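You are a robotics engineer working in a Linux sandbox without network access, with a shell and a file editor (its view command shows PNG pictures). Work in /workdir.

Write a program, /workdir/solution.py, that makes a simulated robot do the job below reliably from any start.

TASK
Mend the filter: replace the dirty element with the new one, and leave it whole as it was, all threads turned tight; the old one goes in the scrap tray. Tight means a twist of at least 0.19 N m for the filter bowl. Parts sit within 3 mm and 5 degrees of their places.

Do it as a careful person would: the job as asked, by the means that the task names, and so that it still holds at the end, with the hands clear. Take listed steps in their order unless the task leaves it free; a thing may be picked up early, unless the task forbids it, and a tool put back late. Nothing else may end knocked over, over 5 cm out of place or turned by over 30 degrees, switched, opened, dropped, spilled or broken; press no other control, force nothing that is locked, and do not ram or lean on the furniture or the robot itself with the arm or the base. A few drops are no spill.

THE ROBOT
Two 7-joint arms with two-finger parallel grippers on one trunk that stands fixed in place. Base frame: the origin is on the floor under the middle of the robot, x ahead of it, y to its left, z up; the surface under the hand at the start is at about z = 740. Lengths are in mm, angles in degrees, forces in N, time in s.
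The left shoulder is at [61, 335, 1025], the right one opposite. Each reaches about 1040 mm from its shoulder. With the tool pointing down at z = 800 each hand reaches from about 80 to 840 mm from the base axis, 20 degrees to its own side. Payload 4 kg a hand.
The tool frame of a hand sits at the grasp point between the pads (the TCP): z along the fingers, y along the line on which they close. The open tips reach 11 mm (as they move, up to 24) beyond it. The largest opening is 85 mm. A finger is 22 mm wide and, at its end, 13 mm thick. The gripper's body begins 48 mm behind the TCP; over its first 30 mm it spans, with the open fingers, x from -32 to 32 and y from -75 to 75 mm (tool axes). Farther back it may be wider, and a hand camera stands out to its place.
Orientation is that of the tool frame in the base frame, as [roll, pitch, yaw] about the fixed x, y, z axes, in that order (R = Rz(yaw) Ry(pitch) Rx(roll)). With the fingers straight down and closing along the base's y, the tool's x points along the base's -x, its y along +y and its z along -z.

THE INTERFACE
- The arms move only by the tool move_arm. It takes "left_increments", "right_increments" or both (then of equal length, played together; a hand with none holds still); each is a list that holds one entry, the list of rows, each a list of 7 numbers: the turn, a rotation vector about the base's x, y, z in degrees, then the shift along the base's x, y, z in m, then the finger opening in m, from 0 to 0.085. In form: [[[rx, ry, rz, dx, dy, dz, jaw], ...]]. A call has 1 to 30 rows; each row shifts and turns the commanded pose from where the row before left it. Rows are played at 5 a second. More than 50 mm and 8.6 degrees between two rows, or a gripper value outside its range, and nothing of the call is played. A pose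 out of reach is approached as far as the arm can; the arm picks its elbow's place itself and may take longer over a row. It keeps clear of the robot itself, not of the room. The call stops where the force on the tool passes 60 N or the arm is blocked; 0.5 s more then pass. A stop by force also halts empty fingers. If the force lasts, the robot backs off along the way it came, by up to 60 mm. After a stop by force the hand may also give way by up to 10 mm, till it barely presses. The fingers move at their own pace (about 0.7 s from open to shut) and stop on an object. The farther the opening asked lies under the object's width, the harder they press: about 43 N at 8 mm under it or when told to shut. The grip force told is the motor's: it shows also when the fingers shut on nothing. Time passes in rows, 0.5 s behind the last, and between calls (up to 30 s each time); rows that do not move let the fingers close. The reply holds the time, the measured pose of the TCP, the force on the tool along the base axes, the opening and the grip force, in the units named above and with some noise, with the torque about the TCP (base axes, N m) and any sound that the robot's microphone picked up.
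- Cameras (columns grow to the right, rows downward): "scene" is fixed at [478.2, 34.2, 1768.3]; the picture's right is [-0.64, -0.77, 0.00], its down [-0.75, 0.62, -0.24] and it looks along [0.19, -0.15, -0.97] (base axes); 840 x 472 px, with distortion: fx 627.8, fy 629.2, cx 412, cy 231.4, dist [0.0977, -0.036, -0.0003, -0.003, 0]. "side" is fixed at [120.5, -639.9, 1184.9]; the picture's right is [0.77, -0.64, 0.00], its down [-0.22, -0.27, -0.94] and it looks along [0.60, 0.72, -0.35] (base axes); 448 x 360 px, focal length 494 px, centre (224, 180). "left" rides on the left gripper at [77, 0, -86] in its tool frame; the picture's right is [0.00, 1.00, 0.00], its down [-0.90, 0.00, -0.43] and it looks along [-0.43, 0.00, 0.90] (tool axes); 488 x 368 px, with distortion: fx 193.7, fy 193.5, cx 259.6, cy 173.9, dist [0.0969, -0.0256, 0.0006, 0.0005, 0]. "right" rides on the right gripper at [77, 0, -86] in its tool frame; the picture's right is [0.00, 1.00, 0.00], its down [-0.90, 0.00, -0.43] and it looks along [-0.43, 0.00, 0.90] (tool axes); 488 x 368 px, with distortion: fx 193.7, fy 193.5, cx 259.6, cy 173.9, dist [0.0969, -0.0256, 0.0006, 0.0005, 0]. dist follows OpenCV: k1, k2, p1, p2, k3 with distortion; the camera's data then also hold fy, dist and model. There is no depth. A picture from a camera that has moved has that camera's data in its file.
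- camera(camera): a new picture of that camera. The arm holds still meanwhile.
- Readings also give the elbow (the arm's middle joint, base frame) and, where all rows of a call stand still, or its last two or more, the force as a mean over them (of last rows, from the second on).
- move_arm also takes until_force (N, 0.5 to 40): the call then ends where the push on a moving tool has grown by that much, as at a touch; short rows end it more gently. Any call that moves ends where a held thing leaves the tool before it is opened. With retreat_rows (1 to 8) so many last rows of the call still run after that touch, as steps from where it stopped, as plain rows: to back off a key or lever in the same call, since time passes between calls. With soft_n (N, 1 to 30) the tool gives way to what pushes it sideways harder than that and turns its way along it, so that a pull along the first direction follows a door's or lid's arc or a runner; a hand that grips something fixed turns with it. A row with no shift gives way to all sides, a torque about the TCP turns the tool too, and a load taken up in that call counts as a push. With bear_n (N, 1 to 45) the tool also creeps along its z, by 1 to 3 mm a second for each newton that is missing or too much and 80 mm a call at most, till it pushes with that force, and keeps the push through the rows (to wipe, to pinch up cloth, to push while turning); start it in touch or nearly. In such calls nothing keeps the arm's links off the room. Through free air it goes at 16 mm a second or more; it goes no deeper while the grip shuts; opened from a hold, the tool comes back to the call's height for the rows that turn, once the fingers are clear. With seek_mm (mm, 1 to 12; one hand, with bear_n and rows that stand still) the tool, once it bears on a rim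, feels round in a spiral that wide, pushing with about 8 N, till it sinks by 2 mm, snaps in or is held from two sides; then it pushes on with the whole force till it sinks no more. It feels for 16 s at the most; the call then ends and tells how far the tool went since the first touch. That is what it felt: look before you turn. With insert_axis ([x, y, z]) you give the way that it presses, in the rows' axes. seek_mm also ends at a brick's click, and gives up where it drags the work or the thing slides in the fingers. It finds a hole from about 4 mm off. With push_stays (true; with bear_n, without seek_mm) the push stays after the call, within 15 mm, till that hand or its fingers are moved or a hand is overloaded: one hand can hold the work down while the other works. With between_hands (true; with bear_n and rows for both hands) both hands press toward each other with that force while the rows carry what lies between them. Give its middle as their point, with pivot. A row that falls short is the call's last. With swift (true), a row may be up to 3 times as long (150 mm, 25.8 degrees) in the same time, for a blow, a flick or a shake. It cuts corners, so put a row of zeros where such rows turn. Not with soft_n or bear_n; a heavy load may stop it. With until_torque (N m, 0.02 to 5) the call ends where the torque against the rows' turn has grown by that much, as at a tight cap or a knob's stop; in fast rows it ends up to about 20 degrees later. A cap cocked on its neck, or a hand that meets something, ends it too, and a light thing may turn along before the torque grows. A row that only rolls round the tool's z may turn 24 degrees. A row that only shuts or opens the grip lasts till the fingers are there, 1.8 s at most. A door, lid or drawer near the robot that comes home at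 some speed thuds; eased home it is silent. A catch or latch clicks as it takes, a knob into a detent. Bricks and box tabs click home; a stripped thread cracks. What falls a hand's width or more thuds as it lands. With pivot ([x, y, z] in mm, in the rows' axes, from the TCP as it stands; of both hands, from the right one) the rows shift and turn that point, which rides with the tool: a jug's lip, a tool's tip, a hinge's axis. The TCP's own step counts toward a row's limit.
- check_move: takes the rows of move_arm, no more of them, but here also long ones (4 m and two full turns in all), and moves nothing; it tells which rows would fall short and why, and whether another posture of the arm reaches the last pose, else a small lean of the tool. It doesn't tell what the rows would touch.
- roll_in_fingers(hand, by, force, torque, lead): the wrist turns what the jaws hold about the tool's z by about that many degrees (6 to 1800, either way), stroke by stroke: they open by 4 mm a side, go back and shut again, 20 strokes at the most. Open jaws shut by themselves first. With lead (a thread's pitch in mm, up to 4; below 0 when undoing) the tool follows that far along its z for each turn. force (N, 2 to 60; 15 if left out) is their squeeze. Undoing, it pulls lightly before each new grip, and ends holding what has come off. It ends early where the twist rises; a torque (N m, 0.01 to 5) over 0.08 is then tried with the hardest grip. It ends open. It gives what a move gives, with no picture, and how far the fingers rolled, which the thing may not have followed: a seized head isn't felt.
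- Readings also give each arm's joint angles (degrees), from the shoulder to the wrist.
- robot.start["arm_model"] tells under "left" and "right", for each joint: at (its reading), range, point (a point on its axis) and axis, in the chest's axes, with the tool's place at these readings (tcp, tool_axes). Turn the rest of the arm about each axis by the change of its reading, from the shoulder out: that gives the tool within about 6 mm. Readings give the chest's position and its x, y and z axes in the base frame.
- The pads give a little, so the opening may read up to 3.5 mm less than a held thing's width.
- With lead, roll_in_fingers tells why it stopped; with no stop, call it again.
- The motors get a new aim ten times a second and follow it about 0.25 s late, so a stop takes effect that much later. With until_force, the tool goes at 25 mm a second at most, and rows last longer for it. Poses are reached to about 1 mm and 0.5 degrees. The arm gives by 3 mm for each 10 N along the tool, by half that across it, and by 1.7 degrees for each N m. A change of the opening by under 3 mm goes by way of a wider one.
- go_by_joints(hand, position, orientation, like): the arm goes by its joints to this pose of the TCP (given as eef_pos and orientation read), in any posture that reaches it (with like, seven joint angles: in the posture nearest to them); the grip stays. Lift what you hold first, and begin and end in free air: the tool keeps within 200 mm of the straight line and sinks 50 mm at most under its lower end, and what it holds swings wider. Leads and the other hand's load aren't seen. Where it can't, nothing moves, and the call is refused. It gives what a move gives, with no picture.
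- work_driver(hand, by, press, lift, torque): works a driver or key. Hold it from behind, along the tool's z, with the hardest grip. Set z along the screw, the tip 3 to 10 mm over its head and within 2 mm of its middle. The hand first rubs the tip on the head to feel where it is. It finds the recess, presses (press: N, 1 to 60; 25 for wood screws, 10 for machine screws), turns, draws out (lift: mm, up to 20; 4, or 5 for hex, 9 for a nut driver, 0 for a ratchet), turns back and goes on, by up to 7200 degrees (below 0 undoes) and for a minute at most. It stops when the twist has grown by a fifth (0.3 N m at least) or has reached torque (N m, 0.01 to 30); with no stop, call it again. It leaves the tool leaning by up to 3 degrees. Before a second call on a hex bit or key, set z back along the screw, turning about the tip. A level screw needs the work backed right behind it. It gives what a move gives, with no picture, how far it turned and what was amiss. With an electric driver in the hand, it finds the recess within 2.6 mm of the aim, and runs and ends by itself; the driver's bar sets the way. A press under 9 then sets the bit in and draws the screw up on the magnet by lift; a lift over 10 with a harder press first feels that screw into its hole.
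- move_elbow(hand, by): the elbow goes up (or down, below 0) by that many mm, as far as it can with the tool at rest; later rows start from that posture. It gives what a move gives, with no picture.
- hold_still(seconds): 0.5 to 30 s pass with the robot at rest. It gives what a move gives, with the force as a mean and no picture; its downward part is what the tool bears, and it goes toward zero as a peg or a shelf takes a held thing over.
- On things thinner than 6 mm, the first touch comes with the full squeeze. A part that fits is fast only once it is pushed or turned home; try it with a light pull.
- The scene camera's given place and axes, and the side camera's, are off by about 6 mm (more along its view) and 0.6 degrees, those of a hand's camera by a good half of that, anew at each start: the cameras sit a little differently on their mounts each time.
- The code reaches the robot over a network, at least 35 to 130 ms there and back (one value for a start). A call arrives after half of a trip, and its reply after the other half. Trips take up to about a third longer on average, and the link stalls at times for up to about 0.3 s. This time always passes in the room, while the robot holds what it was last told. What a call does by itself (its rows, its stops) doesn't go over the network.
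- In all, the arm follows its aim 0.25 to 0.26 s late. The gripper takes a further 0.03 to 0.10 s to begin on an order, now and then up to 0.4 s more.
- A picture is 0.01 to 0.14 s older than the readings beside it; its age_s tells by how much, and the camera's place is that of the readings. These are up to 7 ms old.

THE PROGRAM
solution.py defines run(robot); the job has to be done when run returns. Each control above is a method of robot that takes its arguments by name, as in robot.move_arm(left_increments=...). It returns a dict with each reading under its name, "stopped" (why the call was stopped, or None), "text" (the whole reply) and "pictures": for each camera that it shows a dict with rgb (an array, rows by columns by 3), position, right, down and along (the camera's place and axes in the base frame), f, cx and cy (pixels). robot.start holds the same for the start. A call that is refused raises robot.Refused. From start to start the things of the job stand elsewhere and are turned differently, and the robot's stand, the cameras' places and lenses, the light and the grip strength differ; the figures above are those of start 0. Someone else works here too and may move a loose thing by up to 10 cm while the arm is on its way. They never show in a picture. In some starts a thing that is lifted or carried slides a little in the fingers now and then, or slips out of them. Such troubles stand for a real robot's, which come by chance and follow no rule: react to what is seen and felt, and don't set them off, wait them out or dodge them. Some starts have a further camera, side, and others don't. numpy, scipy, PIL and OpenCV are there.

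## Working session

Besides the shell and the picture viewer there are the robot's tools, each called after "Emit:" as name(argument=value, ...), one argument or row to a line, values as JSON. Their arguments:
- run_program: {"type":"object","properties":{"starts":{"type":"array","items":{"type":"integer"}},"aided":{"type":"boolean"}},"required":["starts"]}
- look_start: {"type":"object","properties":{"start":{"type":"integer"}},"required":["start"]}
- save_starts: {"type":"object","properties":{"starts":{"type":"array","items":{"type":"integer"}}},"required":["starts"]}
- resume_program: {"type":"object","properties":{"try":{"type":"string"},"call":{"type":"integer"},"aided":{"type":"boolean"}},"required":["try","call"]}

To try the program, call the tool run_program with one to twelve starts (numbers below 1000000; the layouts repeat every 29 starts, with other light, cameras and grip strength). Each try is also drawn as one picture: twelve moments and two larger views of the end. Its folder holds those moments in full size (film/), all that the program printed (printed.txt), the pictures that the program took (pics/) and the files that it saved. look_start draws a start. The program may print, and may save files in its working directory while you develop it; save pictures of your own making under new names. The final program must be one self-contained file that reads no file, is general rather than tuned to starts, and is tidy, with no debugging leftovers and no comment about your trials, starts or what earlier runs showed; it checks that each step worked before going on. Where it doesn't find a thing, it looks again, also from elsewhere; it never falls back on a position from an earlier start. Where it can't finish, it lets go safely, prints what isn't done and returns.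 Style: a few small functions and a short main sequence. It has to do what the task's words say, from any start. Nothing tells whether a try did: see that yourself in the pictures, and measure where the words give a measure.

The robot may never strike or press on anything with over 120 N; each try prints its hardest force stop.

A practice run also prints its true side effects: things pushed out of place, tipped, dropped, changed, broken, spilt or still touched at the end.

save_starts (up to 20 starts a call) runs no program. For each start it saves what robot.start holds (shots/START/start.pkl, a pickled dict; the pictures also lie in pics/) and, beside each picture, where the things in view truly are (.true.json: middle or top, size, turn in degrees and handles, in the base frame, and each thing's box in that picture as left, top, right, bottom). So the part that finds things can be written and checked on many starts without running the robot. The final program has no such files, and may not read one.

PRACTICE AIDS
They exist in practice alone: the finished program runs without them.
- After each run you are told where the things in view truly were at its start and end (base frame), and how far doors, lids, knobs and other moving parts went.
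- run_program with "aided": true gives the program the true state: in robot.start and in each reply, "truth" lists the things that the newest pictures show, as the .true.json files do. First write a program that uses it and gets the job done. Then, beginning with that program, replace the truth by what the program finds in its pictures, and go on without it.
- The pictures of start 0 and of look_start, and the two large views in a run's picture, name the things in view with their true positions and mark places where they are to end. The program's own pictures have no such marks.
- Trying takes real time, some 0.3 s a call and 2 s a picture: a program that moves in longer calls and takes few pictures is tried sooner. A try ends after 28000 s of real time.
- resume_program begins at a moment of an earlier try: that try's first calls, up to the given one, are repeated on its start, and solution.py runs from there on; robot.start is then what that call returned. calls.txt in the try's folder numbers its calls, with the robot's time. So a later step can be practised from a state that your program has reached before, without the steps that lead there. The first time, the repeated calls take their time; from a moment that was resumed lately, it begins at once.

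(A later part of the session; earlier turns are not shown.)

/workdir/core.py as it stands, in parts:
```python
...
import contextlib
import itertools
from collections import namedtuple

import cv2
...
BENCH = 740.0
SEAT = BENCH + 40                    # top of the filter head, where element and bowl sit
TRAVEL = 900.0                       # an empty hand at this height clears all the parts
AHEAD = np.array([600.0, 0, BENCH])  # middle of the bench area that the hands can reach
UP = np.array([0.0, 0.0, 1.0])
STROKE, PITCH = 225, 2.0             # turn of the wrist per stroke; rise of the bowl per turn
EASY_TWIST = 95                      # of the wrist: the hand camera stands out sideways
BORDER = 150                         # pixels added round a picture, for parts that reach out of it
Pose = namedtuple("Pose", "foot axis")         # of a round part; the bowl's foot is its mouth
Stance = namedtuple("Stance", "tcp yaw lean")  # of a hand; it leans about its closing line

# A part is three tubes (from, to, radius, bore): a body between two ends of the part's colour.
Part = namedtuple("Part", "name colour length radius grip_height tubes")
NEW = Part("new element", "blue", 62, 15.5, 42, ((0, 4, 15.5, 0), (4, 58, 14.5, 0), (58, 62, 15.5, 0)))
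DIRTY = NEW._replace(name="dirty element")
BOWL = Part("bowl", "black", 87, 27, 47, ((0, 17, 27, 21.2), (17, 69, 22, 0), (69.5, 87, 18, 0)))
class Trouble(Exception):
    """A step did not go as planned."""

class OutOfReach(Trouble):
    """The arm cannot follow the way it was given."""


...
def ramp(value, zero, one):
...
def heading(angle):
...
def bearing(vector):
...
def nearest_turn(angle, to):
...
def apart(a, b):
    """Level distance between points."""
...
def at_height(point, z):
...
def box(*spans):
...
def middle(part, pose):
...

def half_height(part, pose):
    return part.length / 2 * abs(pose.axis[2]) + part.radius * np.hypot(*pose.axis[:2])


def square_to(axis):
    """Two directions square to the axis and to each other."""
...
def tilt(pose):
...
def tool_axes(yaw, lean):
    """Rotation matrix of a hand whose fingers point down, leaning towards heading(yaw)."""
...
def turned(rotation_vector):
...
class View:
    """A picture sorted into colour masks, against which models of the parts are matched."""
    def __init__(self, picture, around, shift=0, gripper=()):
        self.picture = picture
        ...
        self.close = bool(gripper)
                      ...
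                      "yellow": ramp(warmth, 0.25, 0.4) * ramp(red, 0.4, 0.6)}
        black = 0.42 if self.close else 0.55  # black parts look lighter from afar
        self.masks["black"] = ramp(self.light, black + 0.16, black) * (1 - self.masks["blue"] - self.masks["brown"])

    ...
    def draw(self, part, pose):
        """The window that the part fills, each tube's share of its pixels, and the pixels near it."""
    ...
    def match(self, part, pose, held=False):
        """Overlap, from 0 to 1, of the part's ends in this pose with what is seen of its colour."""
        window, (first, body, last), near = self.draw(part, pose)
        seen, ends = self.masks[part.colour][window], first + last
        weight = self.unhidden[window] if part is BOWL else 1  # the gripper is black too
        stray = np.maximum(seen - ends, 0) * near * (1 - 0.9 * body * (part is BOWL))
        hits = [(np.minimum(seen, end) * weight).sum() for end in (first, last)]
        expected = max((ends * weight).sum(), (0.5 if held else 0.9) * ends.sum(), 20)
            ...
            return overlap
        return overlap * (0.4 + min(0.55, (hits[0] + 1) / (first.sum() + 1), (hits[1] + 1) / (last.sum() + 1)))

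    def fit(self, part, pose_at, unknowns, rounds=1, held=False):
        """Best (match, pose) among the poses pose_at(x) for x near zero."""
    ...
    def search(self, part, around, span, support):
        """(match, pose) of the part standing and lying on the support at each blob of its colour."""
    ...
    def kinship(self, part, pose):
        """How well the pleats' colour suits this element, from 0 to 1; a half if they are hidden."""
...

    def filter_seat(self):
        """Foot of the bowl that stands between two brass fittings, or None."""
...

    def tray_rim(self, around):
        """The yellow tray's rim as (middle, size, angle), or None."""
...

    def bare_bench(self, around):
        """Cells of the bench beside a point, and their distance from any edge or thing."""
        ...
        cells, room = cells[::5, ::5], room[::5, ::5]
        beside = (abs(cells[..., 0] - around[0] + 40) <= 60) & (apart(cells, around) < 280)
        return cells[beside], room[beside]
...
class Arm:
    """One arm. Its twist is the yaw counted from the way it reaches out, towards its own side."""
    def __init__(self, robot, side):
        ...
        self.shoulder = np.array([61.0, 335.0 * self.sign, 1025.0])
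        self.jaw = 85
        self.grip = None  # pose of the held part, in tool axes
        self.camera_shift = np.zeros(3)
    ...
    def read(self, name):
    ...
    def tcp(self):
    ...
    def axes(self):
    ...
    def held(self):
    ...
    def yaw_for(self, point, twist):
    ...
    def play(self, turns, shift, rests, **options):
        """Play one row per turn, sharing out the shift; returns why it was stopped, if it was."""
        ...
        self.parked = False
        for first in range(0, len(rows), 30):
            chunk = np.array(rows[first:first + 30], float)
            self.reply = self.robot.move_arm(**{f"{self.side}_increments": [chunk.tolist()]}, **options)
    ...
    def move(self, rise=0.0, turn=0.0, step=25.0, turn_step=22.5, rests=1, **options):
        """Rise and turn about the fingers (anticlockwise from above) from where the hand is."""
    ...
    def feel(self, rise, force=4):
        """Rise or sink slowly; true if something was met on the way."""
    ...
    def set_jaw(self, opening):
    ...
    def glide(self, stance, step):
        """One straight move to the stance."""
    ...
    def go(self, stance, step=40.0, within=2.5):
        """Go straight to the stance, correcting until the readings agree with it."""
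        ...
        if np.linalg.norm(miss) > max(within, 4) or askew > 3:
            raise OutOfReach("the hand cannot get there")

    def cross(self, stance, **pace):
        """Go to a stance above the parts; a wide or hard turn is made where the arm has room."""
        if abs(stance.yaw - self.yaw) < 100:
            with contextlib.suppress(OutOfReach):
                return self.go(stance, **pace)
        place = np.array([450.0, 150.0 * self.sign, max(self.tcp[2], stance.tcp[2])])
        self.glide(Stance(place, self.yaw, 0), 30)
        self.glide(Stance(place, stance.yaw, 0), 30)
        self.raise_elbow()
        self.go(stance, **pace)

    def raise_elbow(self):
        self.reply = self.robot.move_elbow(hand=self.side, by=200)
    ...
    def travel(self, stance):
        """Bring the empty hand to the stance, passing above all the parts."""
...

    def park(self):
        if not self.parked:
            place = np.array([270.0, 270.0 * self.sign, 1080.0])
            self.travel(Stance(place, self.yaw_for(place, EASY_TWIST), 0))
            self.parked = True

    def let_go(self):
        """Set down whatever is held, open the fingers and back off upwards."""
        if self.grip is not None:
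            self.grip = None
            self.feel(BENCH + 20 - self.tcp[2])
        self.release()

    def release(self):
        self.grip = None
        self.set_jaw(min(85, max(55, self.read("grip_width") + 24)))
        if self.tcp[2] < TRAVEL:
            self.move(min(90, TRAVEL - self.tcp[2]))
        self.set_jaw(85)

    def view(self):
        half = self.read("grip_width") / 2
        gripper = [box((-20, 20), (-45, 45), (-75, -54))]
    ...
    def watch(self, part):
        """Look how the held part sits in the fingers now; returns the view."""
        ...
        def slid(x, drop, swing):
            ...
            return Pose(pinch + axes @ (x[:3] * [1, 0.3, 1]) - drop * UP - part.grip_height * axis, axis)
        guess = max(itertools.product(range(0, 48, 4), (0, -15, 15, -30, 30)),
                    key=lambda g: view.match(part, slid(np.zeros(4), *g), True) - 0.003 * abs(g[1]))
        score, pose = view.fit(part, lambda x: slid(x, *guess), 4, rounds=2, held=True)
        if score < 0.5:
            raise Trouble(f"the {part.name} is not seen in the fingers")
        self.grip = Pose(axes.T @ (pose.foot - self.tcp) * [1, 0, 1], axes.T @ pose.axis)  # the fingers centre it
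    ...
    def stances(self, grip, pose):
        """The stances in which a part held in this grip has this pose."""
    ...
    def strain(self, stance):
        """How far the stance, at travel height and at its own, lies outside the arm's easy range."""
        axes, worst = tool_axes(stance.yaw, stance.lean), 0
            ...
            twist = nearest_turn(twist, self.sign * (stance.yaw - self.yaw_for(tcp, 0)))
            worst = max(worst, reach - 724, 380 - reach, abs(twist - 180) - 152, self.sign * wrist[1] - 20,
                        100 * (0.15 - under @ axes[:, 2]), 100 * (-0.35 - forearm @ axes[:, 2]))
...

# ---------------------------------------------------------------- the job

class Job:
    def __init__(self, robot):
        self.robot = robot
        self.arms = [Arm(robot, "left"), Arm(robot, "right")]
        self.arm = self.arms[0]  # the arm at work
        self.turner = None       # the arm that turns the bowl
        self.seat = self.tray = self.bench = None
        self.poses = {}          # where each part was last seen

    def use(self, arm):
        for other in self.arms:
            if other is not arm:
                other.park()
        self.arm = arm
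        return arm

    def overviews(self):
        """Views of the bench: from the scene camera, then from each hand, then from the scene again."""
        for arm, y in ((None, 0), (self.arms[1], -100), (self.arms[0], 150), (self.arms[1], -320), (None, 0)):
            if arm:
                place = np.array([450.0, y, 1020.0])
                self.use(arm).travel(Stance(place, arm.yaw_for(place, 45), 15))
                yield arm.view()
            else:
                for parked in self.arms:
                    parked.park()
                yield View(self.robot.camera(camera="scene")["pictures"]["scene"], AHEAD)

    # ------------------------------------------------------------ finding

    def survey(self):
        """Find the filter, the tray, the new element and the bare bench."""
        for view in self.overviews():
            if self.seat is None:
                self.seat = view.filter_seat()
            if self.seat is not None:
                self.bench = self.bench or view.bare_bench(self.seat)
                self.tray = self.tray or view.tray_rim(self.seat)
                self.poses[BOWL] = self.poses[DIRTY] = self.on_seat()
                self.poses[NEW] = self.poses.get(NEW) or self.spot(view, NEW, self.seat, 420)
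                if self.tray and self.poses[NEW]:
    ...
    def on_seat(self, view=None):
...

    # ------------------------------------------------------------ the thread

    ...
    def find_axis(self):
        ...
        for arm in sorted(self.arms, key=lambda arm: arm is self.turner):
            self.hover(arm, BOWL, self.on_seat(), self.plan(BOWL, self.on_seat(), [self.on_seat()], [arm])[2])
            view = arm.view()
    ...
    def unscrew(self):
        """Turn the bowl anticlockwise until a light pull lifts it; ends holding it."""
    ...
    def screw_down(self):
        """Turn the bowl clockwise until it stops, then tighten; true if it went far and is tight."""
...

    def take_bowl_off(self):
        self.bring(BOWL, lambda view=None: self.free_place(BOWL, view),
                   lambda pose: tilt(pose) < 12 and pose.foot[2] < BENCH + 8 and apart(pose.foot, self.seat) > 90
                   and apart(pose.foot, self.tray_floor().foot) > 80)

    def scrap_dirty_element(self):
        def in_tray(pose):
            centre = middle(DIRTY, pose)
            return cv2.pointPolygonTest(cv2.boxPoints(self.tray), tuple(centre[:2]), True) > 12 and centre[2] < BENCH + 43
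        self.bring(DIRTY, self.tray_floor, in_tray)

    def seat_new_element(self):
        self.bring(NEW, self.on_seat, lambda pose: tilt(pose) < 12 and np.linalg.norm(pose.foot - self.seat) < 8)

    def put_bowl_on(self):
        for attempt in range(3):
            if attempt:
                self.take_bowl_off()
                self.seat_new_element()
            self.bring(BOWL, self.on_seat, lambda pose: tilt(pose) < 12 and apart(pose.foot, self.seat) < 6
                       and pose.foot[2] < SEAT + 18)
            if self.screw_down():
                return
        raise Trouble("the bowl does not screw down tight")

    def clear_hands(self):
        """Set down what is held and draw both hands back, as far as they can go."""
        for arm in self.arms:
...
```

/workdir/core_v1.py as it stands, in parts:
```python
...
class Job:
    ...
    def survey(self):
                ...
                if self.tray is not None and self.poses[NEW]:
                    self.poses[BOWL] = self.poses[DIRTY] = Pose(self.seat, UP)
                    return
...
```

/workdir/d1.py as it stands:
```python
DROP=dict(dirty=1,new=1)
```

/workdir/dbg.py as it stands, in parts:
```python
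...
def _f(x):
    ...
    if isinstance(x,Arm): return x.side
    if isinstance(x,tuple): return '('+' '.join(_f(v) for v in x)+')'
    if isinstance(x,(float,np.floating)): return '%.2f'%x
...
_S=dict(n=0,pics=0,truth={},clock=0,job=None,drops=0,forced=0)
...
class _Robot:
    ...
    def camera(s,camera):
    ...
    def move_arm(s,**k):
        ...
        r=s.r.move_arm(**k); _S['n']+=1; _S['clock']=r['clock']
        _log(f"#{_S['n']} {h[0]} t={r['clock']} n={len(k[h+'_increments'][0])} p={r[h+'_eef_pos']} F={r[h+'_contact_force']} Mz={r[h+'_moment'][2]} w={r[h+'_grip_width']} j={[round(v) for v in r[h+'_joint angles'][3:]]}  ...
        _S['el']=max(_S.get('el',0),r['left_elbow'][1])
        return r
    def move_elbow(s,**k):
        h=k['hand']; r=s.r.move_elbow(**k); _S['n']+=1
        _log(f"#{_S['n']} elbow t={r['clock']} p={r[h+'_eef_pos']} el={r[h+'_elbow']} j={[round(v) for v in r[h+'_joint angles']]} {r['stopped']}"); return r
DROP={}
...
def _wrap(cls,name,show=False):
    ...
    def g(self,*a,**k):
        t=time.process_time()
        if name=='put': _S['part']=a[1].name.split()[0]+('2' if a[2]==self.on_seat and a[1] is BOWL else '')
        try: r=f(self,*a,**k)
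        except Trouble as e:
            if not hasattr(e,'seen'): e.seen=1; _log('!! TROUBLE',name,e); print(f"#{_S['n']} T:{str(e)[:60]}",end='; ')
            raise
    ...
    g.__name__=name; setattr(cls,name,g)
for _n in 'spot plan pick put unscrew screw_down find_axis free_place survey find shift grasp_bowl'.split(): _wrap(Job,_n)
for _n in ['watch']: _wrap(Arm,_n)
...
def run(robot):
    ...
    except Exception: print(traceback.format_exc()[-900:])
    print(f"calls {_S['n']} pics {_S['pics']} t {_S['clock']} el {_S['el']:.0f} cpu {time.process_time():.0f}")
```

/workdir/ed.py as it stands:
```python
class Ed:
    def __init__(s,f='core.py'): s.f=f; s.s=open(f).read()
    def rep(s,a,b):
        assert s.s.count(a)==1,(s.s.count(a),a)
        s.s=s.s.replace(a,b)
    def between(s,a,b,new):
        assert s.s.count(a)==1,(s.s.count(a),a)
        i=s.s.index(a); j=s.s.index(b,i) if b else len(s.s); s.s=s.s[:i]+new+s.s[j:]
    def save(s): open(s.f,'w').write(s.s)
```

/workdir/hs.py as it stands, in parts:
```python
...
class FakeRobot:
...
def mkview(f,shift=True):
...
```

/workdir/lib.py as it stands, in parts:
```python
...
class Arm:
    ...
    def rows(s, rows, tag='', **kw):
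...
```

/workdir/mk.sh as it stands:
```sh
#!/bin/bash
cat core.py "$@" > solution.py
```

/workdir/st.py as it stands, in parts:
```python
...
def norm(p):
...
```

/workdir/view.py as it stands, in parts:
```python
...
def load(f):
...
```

```bash
cd /workdir && cp core.py core_v2.py && python3 - <<'E'
from ed import Ed
e=Ed()
e.rep('''Stance = namedtuple("Stance", "tcp yaw lean")  # of a hand; it leans about its closing line
''','''Stance = namedtuple("Stance", "tcp yaw lean")  # of a hand; it leans about its closing line
Plan = namedtuple("Plan", "cost arm grip stance place axis")  # to pick a part and put it down
BLOCKED = 60                                   # cost of a stance in which the hand hits something
''')
e.rep('''def half_height(part, pose):
    return part.length / 2 * abs(pose.axis[2]) + part.radius * np.hypot(*pose.axis[:2])
''','''def half_height(part, axis):
    return part.length / 2 * abs(axis[2]) + part.radius * np.hypot(*axis[:2])


def resting(part, point, axis):
    """The pose of the part when it stands or lies on the point."""
    return Pose(point + half_height(part, axis) * UP - part.length / 2 * axis, axis)


def clearance(points, rods):
    """Distance of each point from the nearest of the rods (end, end, radius, top) on the bench."""
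    start, end, radius, top = (np.array(column) for column in zip(*rods))
    offset, line = points[:, None, :2] - start[:, :2], (end - start)[:, :2]
    share = np.clip((offset * line).sum(-1) / ((line ** 2).sum(-1) + 1e-6), 0, 1)
    return np.maximum(apart(offset, share[..., None] * line) - radius, points[:, 2:] - top).min(1)


def hand_points(opening):
    """Points all through the fingers, body, camera and wrist of a hand, in tool axes."""
    half = opening / 2
    blocks = [((-32, 32), (-75, 75), (-80, -48)), ((40, 100), (-22, 22), (-110, -75)), ((-48, 48), (-40, 40), (-260, -110))]
    for side in (1, -1):
        blocks += [((-11, 11), (side * half, side * (half + 13)), (-5, 22)),
                   ((-19, 19), (side * (half + 4), side * (half + 33)), (-40, -18))]
    return np.vstack([box(*(np.linspace(a, b, 2 + int(abs(b - a) / 21)) for a, b in block)) for block in blocks])
''')
e.rep('''        black = 0.42 if self.close else 0.55  # black parts look lighter from afar
''','''        black = 0.55
        if self.close:  # the gripper shows how light black looks in this view
            inside = np.s_[BORDER:-BORDER, BORDER:-BORDER]
            black = 0.3 + 0.6 * min(0.5, np.median(self.light[inside][self.unhidden[inside] == 0]))
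''')
e.between('    def filter_seat(self','    def tray_rim','''    def filter_head(self):
        """Foot of the bowl that stands between two brass fittings, and their line; or two Nones."""
        head, best = (None, None), 0.6
        for score, pose in self.search(BOWL, AHEAD, 350, SEAT):
            brass, cells = self.plan(self.masks["yellow"], pose.foot - 20 * UP, 64)
            brass = cv2.blur(brass, (5, 5))
            opposed = np.minimum(brass, brass[::-1, ::-1]) * (apart(cells, pose.foot) > 44)
            if score > best and tilt(pose) < 1 and opposed.max() > 0.15:
                fitting = cells.reshape(-1, 3)[opposed.argmax()]
                head, best = (pose.foot, heading(bearing(fitting - pose.foot))), score
        return head

''')
e.rep('''        self.jaw = 85
        self.grip = None ''','''        self.lane = (-300, 355) if side == "left" else (-600, 110)  # clear of the wall and the other hand
        self.rest = np.array([415.0, 300, 1010] if side == "left" else [390.0, -500, 1010])
        self.failed = []  # stances that did not work out
        self.jaw = 85
        self.grip = None ''')
e.between('    def cross(self','    def raise_elbow','''    def cross(self, stance, **pace):
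        """Go to a stance above the parts; a wide or hard turn is made where the arm has room."""
        if abs(stance.yaw - self.yaw) < 100:
            with contextlib.suppress(OutOfReach):
                return self.go(stance, **pace)
        place = np.array([450.0, 150.0 * self.sign, max(self.tcp[2], stance.tcp[2])])
        self.glide(Stance(place, self.yaw, 0), 30)
        self.glide(Stance(place, stance.yaw, 0), 30)
        self.raise_elbow()
        self.go(stance, **pace)

''')
e.rep('''            raise OutOfReach("the hand cannot get there")''','''            self.failed.append(stance)
            raise OutOfReach("the hand cannot get there")''')
e.rep('''            with contextlib.suppress(OutOfReach):
                return self.go(stance, **pace)
''','''            try:
                return self.go(stance, **pace)
            except OutOfReach:
                self.failed.pop()
''')
e.between('    def park(self','    def view(self','''    def park(self):
        if not self.parked:
            self.travel(Stance(self.rest, self.yaw_for(self.rest, EASY_TWIST), 0))
            self.parked = True

    def let_go(self):
        """Set down whatever is held, then release it."""
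        if self.grip is not None:
            self.grip = None
            self.feel(BENCH + 20 - self.tcp[2])
        self.release()

    def release(self):
        """Free the fingers, back off upwards and open wide."""
        self.grip = None
        if self.jaw == 0 and self.read("grip_width") > 3:
            self.set_jaw(min(85, self.read("grip_width") + 22))
        if self.tcp[2] < TRAVEL:
            self.move(min(100, TRAVEL - self.tcp[2]))
        self.set_jaw(85)

''')
e.between('        guess = max(itertools.product(range(0, 48, 4)','        if score < 0.5:','''        guess = max(itertools.product(range(0, 48, 4), (0, -15, 15, -30, 30)),
                    key=lambda g: view.match(part, slid(np.zeros(4), *g), True))
        fits = [view.fit(part, lambda x: slid(x, *start), 4, rounds=2, held=True) for start in {(0, 0), (guess[0], 0), guess}]
        score, pose = max(fits, key=lambda fit: fit[0] + 0.5 * fit[1].axis @ before.axis)
''')
e.rep('''"""How far the stance, at travel height and at its own, lies outside the arm's easy range."""''',
      '''"""Cost of how far the stance lies outside the arm's easy range, and of its earlier failures."""''')
e.between('            worst = max(worst, reach - 724','\n\n# ---------------------------------------------------------------- the job','''            sideways = np.array([tcp[1], wrist[1] + self.shoulder[1]])
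            worst = max(worst, reach - 724, 430 - reach, abs(twist - 180) - 152,
                        self.lane[0] - sideways.min(), sideways.max() - self.lane[1],
                        100 * (0.15 - under @ axes[:, 2]), 100 * (-0.35 - forearm @ axes[:, 2]))
        return 3 * worst + 30 * sum(apart(stance.tcp, old.tcp) < 25 and abs(stance.yaw - old.yaw) < 20
                                    and abs(stance.lean - old.lean) < 12 for old in self.failed)
''')
e.between('class Job:','    # ------------------------------------------------------------ the thread','''class Job:
    def __init__(self, robot):
        self.robot = robot
        self.arms = [Arm(robot, "left"), Arm(robot, "right")]
        self.arm = self.arms[0]        # the arm at work
        self.turner = None             # the arm that turns the bowl
        self.seat = self.pipe = None   # the filter's seat and the line of its fittings
        self.tray = self.bench = None
        self.poses = {}                # where each part was last seen

    def use(self, arm):
        for other in self.arms:
            if other is not arm:
                other.park()
        self.arm = arm
        return arm

    # ------------------------------------------------------------ finding

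    def overviews(self):
        """Views of the bench: from the scene camera, round the filter, from the hands, and all once more."""
        left, right = self.arms
        tour = [(self.turner, at_height(self.seat, TRAVEL), twist) for twist in (50, 140, 230) if self.turner]
        tour += [(arm, np.array([500.0, y, 1020]), 45) for arm, y in ((left, 150), (right, -100), (right, -320))]
        for turn in (0, 45):
            for arm in self.arms:
                arm.park()
            yield View(self.robot.camera(camera="scene")["pictures"]["scene"], AHEAD)
            for arm, place, twist in tour:
                with contextlib.suppress(OutOfReach):
                    self.use(arm).travel(Stance(place, arm.yaw_for(place, twist + turn), 0))
                yield arm.view()

    def survey(self):
        """Find the filter, the tray, the new element and the bare bench."""
        for view in self.overviews():
            if self.seat is None:
                self.seat, self.pipe = view.filter_head()
            if self.seat is not None:
                self.bench = self.bench or view.bare_bench(self.seat)
                self.tray = self.tray or view.tray_rim(self.seat)
                self.poses[BOWL] = self.poses[DIRTY] = Pose(self.seat, UP)
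                self.poses[NEW] = self.poses.get(NEW) or self.spot(view, NEW, self.seat, 420)
                if self.tray and self.poses[NEW]:
                    return
        raise Trouble("the filter, the tray and the new element are not all in sight")

    def belief(self, view, part, score, pose):
        """The score of a match, lowered where the part cannot be so or it looks like the other element."""
        centre = middle(part, pose)
        ground = SEAT if apart(centre, self.seat) < 45 else BENCH
        twin = part is not BOWL and self.poses.get(NEW if part is DIRTY else DIRTY)
        behind = centre[0] - self.seat[0]  # the leaflet there shows pictures of the parts
        if (not -8 < centre[2] - half_height(part, pose.axis) - ground < 40 or not -230 < behind < 300
                or twin and np.linalg.norm(centre - middle(part, twin)) < 22):
            return 0, pose
        return score * ramp(view.kinship(part, pose), 0.1, 0.55) * (1 if behind < 170 else 0.82), pose

    def spot(self, view, part, around, span):
        """The part's pose in this view, on the filter or near the given point, or None."""
        fits = [*view.search(part, around, span, BENCH)]
        fits += [view.fit(part, lambda x: Pose(self.seat + rise * UP + x, UP), 3, rounds=2) for rise in (0, 25)]
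        if part is not BOWL:
            fits += view.search(part, self.seat, 50, SEAT)
        score, pose = max((self.belief(view, part, *fit) for fit in fits), key=lambda fit: fit[0])

        def propped(x):
            axis = turned(3 * x[3:] @ square_to(pose.axis)) @ pose.axis
            return Pose(middle(part, pose) + 2 * x[:3] - axis * part.length / 2, axis)
        if view.close and 0.3 < score < 0.75:
            free = self.belief(view, part, *view.fit(part, propped, 5, rounds=4))
            if free[0] > max(0.7, score + 0.12):
                score, pose = free
        self.score = score
        return pose if score > 0.6 else None

    def find(self, part):
        """Where the part was last seen, else where it shows in the overviews."""
        if not self.poses[part]:
            sightings = (self.spot(view, part, self.seat, 420) for view in self.overviews())
            self.poses[part] = next(filter(None, sightings), None)
        if not self.poses[part]:
            raise Lost(f"the {part.name} is not in sight")
        return self.poses[part]

    def look_again(self, part, around):
        self.poses[part] = self.spot(self.arm.view(), part, around, 170)
        return self.poses[part]

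    # ------------------------------------------------------------ places to put a part

    def on_filter(self, part, view=None):
        return self.seat

    def in_tray(self, part, view=None):
        self.tray = view and view.tray_rim(self.seat) or self.tray
        return at_height(self.tray[0], BENCH + 4)

    def in_the_open(self, part, view=None):
        """A place on the bench beside the filter, in reach and with room all round."""
        if view and part is not NEW and self.poses[NEW]:
            self.poses[NEW] = self.spot(view, NEW, self.poses[NEW].foot, 130) or self.poses[NEW]
        cells, room = self.bench
        room = np.minimum(room, clearance(cells, self.obstacles(part)))
        too_far = np.maximum(apart(cells, self.turner.shoulder) - 690, 0)
        return cells[np.argmax(np.minimum(room, 120) - 0.2 * apart(cells, self.seat) - 3 * too_far)]

    def obstacles(self, but):
        """Rods (end, end, radius, top) that cover the filter head, the tray and the other parts."""
        seat, pipe, side = self.seat, self.pipe, np.cross(UP, self.pipe)
        rods = [(seat, seat, 22, SEAT + 10), (seat, seat, 7, SEAT + 29), (seat - 62 * pipe, seat + 62 * pipe, 7, SEAT - 12),
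                (seat - 20 * side, seat + 20 * side, 38, BENCH + 4)]
        rods += [(seat + s * side - 36 * pipe, seat + s * side + 36 * pipe, 9, SEAT) for s in range(-30, 31, 15)]
        floor, rim = at_height(self.tray[0], 0), [at_height(corner, 0) for corner in cv2.boxPoints(self.tray)]
        rods += [(floor, floor, 60, BENCH)] + [(rim[i - 1], rim[i], 4, BENCH + 35) for i in range(4)]
        return rods + [(pose.foot, pose.foot + part.length * pose.axis, part.radius,
                        middle(part, pose)[2] + half_height(part, pose.axis))
                       for part, pose in self.poses.items() if pose and part is not but]

    # ------------------------------------------------------------ planning

    def cost(self, arm, stance, hand, rods):
        """How hard and cramped the stance is for the arm."""
        points = stance.tcp + hand @ tool_axes(stance.yaw, stance.lean).T
        gap = clearance(points, rods).min()
        return (arm.strain(stance) + BLOCKED * (gap < 1.5) + max(0, 10 - gap) + 0.1 * abs(stance.lean)
                + 10 * max(0, BENCH + 1 - points[:, 2].min()) + 0.2 * max(0, points[:, 0].max() - self.seat[0] - 100))

    def best_stance(self, arm, part, grip, pose):
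        """(cost, stance) of the best way to hold the part in this grip at this pose."""
        hand, rods = hand_points(2 * part.radius + 18), self.obstacles(part)
        handy = arm.yaw if arm.grip else arm.yaw_for(pose.foot, EASY_TWIST)
        return min(((self.cost(arm, stance, hand, rods) + 0.005 * abs(stance.yaw - handy), stance)
                    for stance in arm.stances(grip, pose)), key=lambda option: option[0])

    def goals(self, part, place):
        """(place, axis) for the part's next move, and a second best to move it on from."""
        if tilt(self.poses[part]) < 40:
            return [(place, UP), (self.in_the_open, UP)]
        across = heading(self.turner.yaw_for(self.in_the_open(part), 90))
        return [(place, across) if part is DIRTY else (self.in_the_open, UP), (self.in_the_open, across)]

    def plan(self, part, place, arms):
        """The best way to pick the part and take it towards its place."""
        pose, plans = self.poses[part], []
        lying = tilt(pose) >= 40
        goals = [(goal, axis, resting(part, goal(part), axis)) for goal, axis in self.goals(part, place)]
        ends = [pose, Pose(pose.foot + part.length * pose.axis, -pose.axis)] if lying and part is not BOWL else [pose]
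        for arm, lean in itertools.product(arms, (-90, -75, -65, -55, 25, 35, 45, 90) if lying else (0, 15, 25, 35, -15, -25)):
            axis = tool_axes(0, lean).T @ UP
            grip = Pose(-part.grip_height * axis + [0, 0, 28 - part.radius if lying else 0], axis)
            cost, stance = min((self.best_stance(arm, part, grip, end) for end in ends), key=lambda option: option[0])
            for rank, (goal, axis, there) in enumerate(goals):
                total = cost + self.best_stance(arm, part, grip, there)[0] + 40 * rank + (arm is not self.arm)
                plans.append((total, Plan(cost, arm, grip, stance, goal, axis)))
        return min(plans, key=lambda option: option[0])[1]

    # ------------------------------------------------------------ handling

    def hover(self, arm, part, stance):
        pose = self.poses[part]
        top = middle(part, pose)[2] + half_height(part, pose.axis)
        arm.jaw = 85
        self.use(arm).travel(stance._replace(tcp=at_height(stance.tcp, max(top + 45, SEAT + 82))))

    def approach(self, part, place):
        """Hover over the part until a close look agrees with the last one; returns the plan for it."""
        for _ in range(6):
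            guess = self.find(part)
            plan = self.plan(part, place, self.arms)
            self.hover(plan.arm, part, plan.stance)
            pose = self.look_again(part, guess.foot)
            if not pose:
                plan.arm.failed.append(plan.stance)
            elif np.linalg.norm(middle(part, pose) - middle(part, guess)) < 15 and abs(pose.axis @ guess.axis) > 0.97:
                closer = self.plan(part, place, [plan.arm])
                if abs(closer.stance.lean - plan.stance.lean) < 15:
                    return closer
        raise Trouble(f"the {part.name} is not found at rest")

    def reach_down(self, arm, stance, opening):
        """Line the hand up over the stance and sink to it by touch."""
        above = stance._replace(tcp=at_height(stance.tcp, arm.tcp[2]))
        arm.travel(above)
        arm.jaw = opening
        arm.go(above, within=1.5)
        if arm.feel(stance.tcp[2] - arm.tcp[2]) and arm.tcp[2] > stance.tcp[2] + 4:
            arm.failed.append(stance)
            raise Trouble("the fingers met something on their way down")

    def pick(self, part, plan):
        arm = plan.arm
        self.reach_down(arm, plan.stance, 2 * part.radius + 18)
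        arm.set_jaw(0)
        if abs(arm.read("grip_width") - 2 * part.radius + 1) > 5:
            arm.failed.append(plan.stance)
            raise Trouble(f"the fingers missed the {part.name}")
        arm.grip = plan.grip
        if arm.feel(8, force=12):
            raise Trouble(f"the {part.name} does not lift")

    def lift(self, part, height):
        """Raise the held part above this height, watching that it comes along."""
        arm = self.arm
        for _ in range(3):
            arm.move(max(0, height + part.grip_height - arm.tcp[2], height - arm.held.foot[2]), step=15, rests=2)
            arm.watch(part)
            if arm.grip.foot @ -arm.grip.axis > part.grip_height + 22:
                raise Trouble(f"the {part.name} hangs by its tip")
            if arm.held.foot[2] > height - 4:
                return

    def put(self, part, place, axis):
        """Carry the held part over the others to its place, lower it by touch and let go."""
        arm, point = self.arm, place(part)
        clear = max(top for *_, top in self.obstacles(part)) + 14
        self.lift(part, clear)
        for _ in range(5):
            stance = self.best_stance(arm, part, arm.grip, resting(part, point, axis))[1]
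            with contextlib.suppress(OutOfReach):
                arm.cross(stance._replace(tcp=stance.tcp + (clear - point[2]) * UP), step=30, within=1)
            point = place(part, arm.watch(part))
            goal = resting(part, point, axis)
            if apart(arm.held.foot, goal.foot) < (1.5 if place == self.on_filter else 25) and arm.held.axis @ axis > 0.997:
                break
        if not arm.feel(goal.foot[2] - arm.held.foot[2] - 12):
            raise Trouble(f"nothing bears the {part.name}")
        if part is NEW and place == self.on_filter and arm.held.foot[2] > SEAT + 15:
            arm.watch(part)
            if arm.held.foot[2] > SEAT + 15:  # it stands on the spigot's tip
                arm.move(rests=3, bear_n=8, seek_mm=7, insert_axis=[0, 0, -1])
        arm.release()
        return self.look_again(part, goal.foot) or self.poses.update({part: goal})

    def nudge(self, part):
        """Slide a lying part along its length, out from where the fingers cannot get round it."""
        centre, rods, options = middle(part, self.poses[part]), self.obstacles(part), []
        for arm, way, turn in itertools.product(self.arms, (0, 180), (0, 90, 180, 270)):
            angle = bearing(self.poses[part].axis) + way
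            push = heading(angle)
            start = at_height(centre - (part.length / 2 + 22) * push, BENCH + 31)
            stance = Stance(start, nearest_turn(angle + turn, arm.yaw_for(start, 170)), 0)
            ahead = at_height(centre, BENCH + 8) + np.outer([20, 45, 70], push) + part.length / 2 * push
            cost = sum(self.cost(arm, stance._replace(tcp=start + far * push), hand_points(0), rods) for far in (0, 0, 35, 70))
            options.append((cost - np.minimum(clearance(ahead, [rod for rod in rods if rod[3] > BENCH + 8]), 40).sum(), arm, stance, push))
        _, arm, stance, push = min(options, key=lambda option: option[0])
        self.hover(arm, part, stance)
        self.reach_down(arm, stance, 0)
        arm.play(np.zeros((16, 3)), 70 * push, 0, until_force=6)
        arm.play(np.zeros((1, 3)), -8 * push, 1)
        arm.release()
        self.look_again(part, centre)

    def bring(self, part, place, done):
        """Get the part to its place until done(pose) is seen to hold, whatever slips or is moved."""
        why, set_down = f"the {part.name} does not stay in its place", True
        for _ in range(14):
            try:
                if part is BOWL and place != self.on_filter and apart(self.find(part).foot, self.seat) < 6:
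                    self.unscrew()
                    pose = self.put(part, place, UP)
                else:
                    plan = self.approach(part, place)
                    if done(self.poses[part]) and (set_down or plan.cost > BLOCKED / 2):
                        return
                    if plan.cost > BLOCKED and tilt(self.poses[part]) >= 40:
                        self.nudge(part)
                        continue
                    self.pick(part, plan)
                    set_down = False
                    pose = self.put(part, plan.place, plan.axis)
                set_down = True
                if pose and done(pose):
                    return
            except Lost:
                raise
            except Trouble as trouble:
                why = trouble
                self.arm.let_go()
                self.look_again(part, self.arm.tcp)
        raise Trouble(why)

''')
e.rep('''class OutOfReach(Trouble):''','''class Lost(Trouble):
    """A part shows in none of the views."""


class OutOfReach(Trouble):''')
e.rep("self.hover(arm, BOWL, self.on_seat(), self.plan(BOWL, self.on_seat(), [self.on_seat()], [arm])[2])","self.hover(arm, BOWL, self.plan(BOWL, self.on_filter, [arm]).stance)")
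e.rep("self.poses[BOWL] = self.poses[DIRTY] = self.on_seat()","self.poses[BOWL] = self.poses[DIRTY] = Pose(self.seat, UP)")
e.between('    def take_bowl_off','    def clear_hands','''    def take_bowl_off(self):
        def set_aside(pose):
            return tilt(pose) < 12 and pose.foot[2] < BENCH + 8 and clearance(pose.foot[None], self.obstacles(BOWL)) > 45
        self.bring(BOWL, self.in_the_open, set_aside)

    def scrap_dirty_element(self):
        def scrapped(pose):
            centre = middle(DIRTY, pose)
            return cv2.pointPolygonTest(cv2.boxPoints(self.tray), tuple(centre[:2]), True) > 12 and centre[2] < BENCH + 43
        self.bring(DIRTY, self.in_tray, scrapped)

    def seat_new_element(self):
        self.bring(NEW, self.on_filter, lambda pose: tilt(pose) < 12 and np.linalg.norm(pose.foot - self.seat) < 8)

    def put_bowl_on(self):
        def on_thread(pose):
            return tilt(pose) < 12 and apart(pose.foot, self.seat) < 6 and pose.foot[2] < SEAT + 18
        for attempt in range(3):
            if attempt:
                self.take_bowl_off()
                self.seat_new_element()
            self.bring(BOWL, self.on_filter, on_thread)
            if self.screw_down():
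                return
        raise Trouble("the bowl does not screw down tight")

''')
e.save()
d=Ed('dbg.py')
d.rep("if name=='put': _S['part']=a[1].name.split()[0]+('2' if a[2]==self.on_seat and a[1] is BOWL else '')","if name=='put': _S['part']=a[0].name.split()[0]+('2' if a[1]==self.on_filter and a[0] is BOWL else '')")
d.rep("'spot plan pick put unscrew screw_down find_axis free_place survey find shift grasp_bowl'","'spot plan pick put unscrew screw_down find_axis survey approach nudge'")
d.rep("    if isinstance(x,tuple):","    if hasattr(x,'__self__'): return x.__name__\n    if isinstance(x,tuple):")
d.rep("r[h+'_joint angles'][3:]]","r[h+'_joint angles']]")
d.rep("_S['el']=max(_S.get('el',0),r['left_elbow'][1])","_S['el']=max(_S.get('el',0),r['left_elbow'][1]); _S['j2']=min(_S.get('j2',99),r[h+'_joint angles'][1])")
d.rep("el {_S['el']:.0f} cpu","el {_S['el']:.0f} j2 {_S['j2']:.0f} cpu")
d.rep("print(f\"#{_S['n']} T:{str(e)[:60]}\",end='; ')","print(f\"#{_S['n']} {str(e).replace('the ','')[:24]}\",end='; ')")
d.save()
E
./mk.sh dbg.py d1.py; python3 -c "import solution"; rm -f log.txt; cat > t7.py <<'E'
from hs import *
import time
f='runs/017_start8/snap_13_left_x.pkl'; r,v,arm,seat=mkview(f)
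st=pickle.load(open('shots/8/start.pkl','rb')); j=Job(FakeRobot(r,st))
_,sv,_,_=mkview('runs/017_start8/snap_01_scene_x.pkl'); j.seat,j.pipe=sv.filter_head(); print(j.seat,j.pipe)
j.seat=seat; j.tray=sv.tray_rim(seat); j.bench=sv.bare_bench(seat); j.turner=j.arms[0]
j.poses={BOWL:Pose(np.array([492,-121,740.]),UP),DIRTY:None}
j.poses[NEW]=j.spot(v,NEW,arm.tcp,170); t=time.time(); p=j.plan(NEW,j.on_filter,j.arms); print(time.time()-t,p.cost,p.arm.side,p.stance,p.place.__name__,p.axis)
j.poses[NEW]=Pose(np.array([647,-58,740.]),UP); t=time.time(); p=j.plan(NEW,j.on_filter,j.arms); print(time.time()-t,p.cost,p.arm.side,p.stance,p.place.__name__,p.axis)
E
python3 t7.py
```

```text
[531.35945571  69.93939513 780.        ] [ 6.123234e-17 -1.000000e+00  0.000000e+00]
0.7605385780334473 71.8137658392068 left Stance(tcp=array([611.11940955, -52.56670149, 767.57407283]), yaw=np.float64(202.58800055390932), lean=np.float64(15.0)) in_the_open [0. 0. 1.]
1.4830856323242188 8.198160496487867 left Stance(tcp=array([647., -58., 782.]), yaw=np.float64(1.1522793905265232), lean=np.float64(14.999999999999998)) on_filter [0. 0. 1.]
```

```bash
cd /workdir && cat >> t7.py <<'E'
j.poses[NEW]=pose=j.spot(v,NEW,arm.tcp,170); part=NEW; rods=j.obstacles(part); hand=hand_points(49)
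def brk(arm,s):
    P=s.tcp+hand@tool_axes(s.yaw,s.lean).T
    return f"y{s.yaw:.0f} l{s.lean:.0f} str{arm.strain(s):.0f} gap{clearance(P,rods).min():.0f} z{P[:,2].min():.0f} x{P[:,0].max()-seat[0]:.0f}"
print(j.in_the_open(NEW))
for arm in j.arms:
  for lean in (-90,-75,-65,-55,25,35,45,90):
    axis=tool_axes(0,lean).T@UP; grip=Pose(-42*axis+[0,0,12.5],axis)
    c,s=min((j.best_stance(arm,part,grip,e) for e in (pose,Pose(pose.foot+62*pose.axis,-pose.axis))),key=lambda o:o[0])
    c2,s2=j.best_stance(arm,part,grip,resting(part,j.in_the_open(part),UP))
    print(arm.side,lean,round(c),brk(arm,s),'|',round(c2),brk(arm,s2))
E
python3 t7.py | tail -17
```

```text
[435. -40. 740.]
left -90 3 y23 l0 str0 gap16 z746 x113 | 84 y215 l-90 str4 gap25 z734 x-71
left -75 72 y203 l15 str50 gap22 z743 x200 | 8 y215 l-75 str0 gap21 z767 x-69
left -65 95 y23 l25 str0 gap-22 z742 x85 | 7 y215 l-65 str0 gap19 z768 x-68
left -55 94 y23 l35 str0 gap-20 z741 x81 | 6 y215 l-55 str0 gap16 z768 x-67
left 25 99 y203 l-65 str0 gap-22 z742 x79 | 3 y20 l25 str0 gap17 z769 x-71
left 35 97 y203 l-55 str0 gap-21 z741 x80 | 4 y35 l35 str0 gap14 z768 x-64
left 45 92 y203 l-45 str0 gap-17 z741 x81 | 5 y35 l45 str0 gap13 z768 x-67
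left 90 7 y23 l0 str0 gap16 z746 x133 | 599 y35 l90 str0 gap25 z682 x-71
right -90 15 y-157 l0 str0 gap23 z746 x174 | 146 y-207 l-90 str67 gap48 z734 x-75
right -75 22 y-157 l15 str0 gap22 z743 x200 | 64 y-207 l-75 str56 gap47 z767 x-72
right -65 146 y23 l25 str50 gap-22 z742 x85 | 50 y-207 l-65 str43 gap46 z768 x-71
right -55 219 y23 l35 str124 gap-20 z741 x81 | 31 y-207 l-55 str25 gap46 z768 x-71
right 25 480 y-157 l-65 str381 gap-22 z742 x79 | 3 y-57 l25 str0 gap30 z769 x-35
right 35 396 y-157 l-55 str300 gap-21 z741 x80 | 4 y-42 l35 str0 gap37 z768 x-56
right 45 316 y-157 l-45 str224 gap-17 z741 x81 | 5 y-27 l45 str0 gap43 z768 x-70
right 90 11 y-157 l0 str0 gap18 z746 x154 | 599 y-27 l90 str0 gap48 z682 x-75
```

```bash
cd /workdir && cat >> t7.py <<'E'
arm=j.arms[0]
for lean in (-90,90,-75):
    axis=tool_axes(0,lean).T@UP; grip=Pose(-42*axis+[0,0,12.5],axis)
    g,a=j.goals(NEW,j.on_filter)[1]; there=resting(part,g(part),a); print(there)
    for s in arm.stances(grip,there): print(lean,round(j.cost(arm,s,hand,rods)),brk(arm,s))
E
python3 t7.py | tail -9
```

```text
Pose(foot=array([413.05044324, -61.8910246 , 755.5       ]), axis=array([0.70805022, 0.70616208, 0.        ]))
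-90 2933 y45 l-180 str245 gap-20 z483 x-6
-90 74 y225 l0 str0 gap-4 z746 x-6
Pose(foot=array([413.05044324, -61.8910246 , 755.5       ]), axis=array([0.70805022, 0.70616208, 0.        ]))
90 74 y45 l0 str0 gap-4 z746 x-17
90 2917 y225 l180 str245 gap-4 z483 x-17
Pose(foot=array([413.05044324, -61.8910246 , 755.5       ]), axis=array([0.70805022, 0.70616208, 0.        ]))
-75 2967 y45 l-165 str232 gap-38 z480 x19
-75 73 y225 l15 str0 gap-1 z743 x19
```

```bash
cd /workdir && python3 - <<'E'
from ed import Ed
e=Ed()
e.rep("def on_filter(self, part, view=None):","def on_filter(self, part, arm, view=None):")
e.rep("def in_tray(self, part, view=None):","def in_tray(self, part, arm, view=None):")
e.rep("def in_the_open(self, part, view=None):","def in_the_open(self, part, arm, view=None):")
e.rep("too_far = np.maximum(apart(cells, self.turner.shoulder) - 690, 0)","too_far = np.maximum(apart(cells, arm.shoulder) - 690, 0)")
e.rep("beside = (abs(cells[..., 0] - around[0] + 40) <= 60) & (apart(cells, around) < 280)","beside = (abs(cells[..., 0] - around[0] + 30) <= 70) & (apart(cells, around) < 330)")
e.between("    def goals(self","    # ------------------------------------------------------------ handling",'''    def goals(self, part, arm, place):
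        """(place, axis) for the part's next move, and a second best to move it on from."""
        if tilt(self.poses[part]) < 40:
            return [(place, UP), (self.in_the_open, UP)]
        across = heading(arm.yaw_for(self.in_the_open(part, arm), 90))
        return [(place, across) if part is DIRTY else (self.in_the_open, UP), (self.in_the_open, across)]

    def plans(self, part, arm, place):
        """(total cost, plan) for each grip that the arm can take on the part, and each goal."""
        pose = self.poses[part]
        lying = tilt(pose) >= 40
        ends = [pose, Pose(pose.foot + part.length * pose.axis, -pose.axis)] if lying and part is not BOWL else [pose]
        goals = [(goal, resting(part, goal(part, arm), axis)) for goal, axis in self.goals(part, arm, place)]
        for lean in (-90, -75, -65, -55, 25, 35, 45, 90) if lying else (0, 15, 25, 35, -15, -25):
            axis = tool_axes(0, lean).T @ UP
            grip = Pose(-part.grip_height * axis + [0, 0, 28 - part.radius if lying else 0], axis)
            cost, stance = min((self.best_stance(arm, part, grip, end) for end in ends), key=first)
            for rank, (goal, there) in enumerate(goals):
                total = cost + self.best_stance(arm, part, grip, there)[0] + 40 * rank + (arm is not self.arm)
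                yield total, Plan(cost, arm, grip, stance, goal, there.axis)

    def plan(self, part, place, arms):
        """The best way for one of the arms to pick the part and take it towards its place."""
        return min((option for arm in arms for option in self.plans(part, arm, place)), key=first)[1]

''')
e.s=e.s.replace("key=lambda option: option[0]","key=first").replace("key=lambda fit: fit[0])","key=first)")
e.rep("UP = np.array([0.0, 0.0, 1.0])\n","UP = np.array([0.0, 0.0, 1.0])\nfirst = operator.itemgetter(0)\n")
e.rep("import itertools\n","import itertools\nimport operator\n")
e.rep("window, (first, body, last), near = self.draw(part, pose)\n        seen, ends = self.masks[part.colour][window], first + last","window, (foot, body, head), near = self.draw(part, pose)\n        seen, ends = self.masks[part.colour][window], foot + head")
e.rep("for end in (first, last)]","for end in (foot, head)]")
e.rep("(hits[0] + 1) / (first.sum() + 1), (hits[1] + 1) / (last.sum() + 1)","(hits[0] + 1) / (foot.sum() + 1), (hits[1] + 1) / (head.sum() + 1)")
e.rep("for first in range(0, len(rows), 30):\n            chunk = np.array(rows[first:first + 30], float)","for start in range(0, len(rows), 30):\n            chunk = np.array(rows[start:start + 30], float)")
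e.rep("arm, point = self.arm, place(part)","arm, point = self.arm, place(part, self.arm)")
e.rep("point = place(part, arm.watch(part))","point = place(part, arm, arm.watch(part))")
e.rep("0.2 * max(0, points[:, 0].max() - self.seat[0] - 100))","0.3 * max(0, leaflet.max()))")
e.rep("        gap = clearance(points, rods).min()\n","        gap = clearance(points, rods).min()\n        leaflet = points[:, 0] - self.seat[0] - 110 - 0.4 * (points[:, 2] - BENCH)  # it leans away behind the filter\n")
e.rep("worst = max(worst, reach - 724, 430 - reach, abs(twist - 180) - 152,","upper_arm = np.degrees(np.arcsin((wrist[2] - 314 * forearm[2]) / 421))\n            worst = max(worst, reach - 724, 380 - reach, upper_arm - 80, abs(twist - 180) - 152,")
e.save()
E
./mk.sh dbg.py d1.py; python3 -c "import solution"; rm -f log.txt; sed -i '/^j.poses\[NEW\]=pose=/,$d' t7.py; python3 t7.py
```

```text
[531.35945571  69.93939513 780.        ] [ 6.123234e-17 -1.000000e+00  0.000000e+00]
1.076172113418579 17.555878653349076 right Stance(tcp=array([611.11940955, -52.56670149, 767.57407283]), yaw=np.float64(-157.41199944609068), lean=np.float64(15.0)) in_the_open [0. 0. 1.]
1.6886448860168457 3.648340646030499 right Stance(tcp=array([647., -58., 782.]), yaw=np.float64(-9.700074402057982), lean=np.float64(-0.0)) on_filter [0. 0. 1.]
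```

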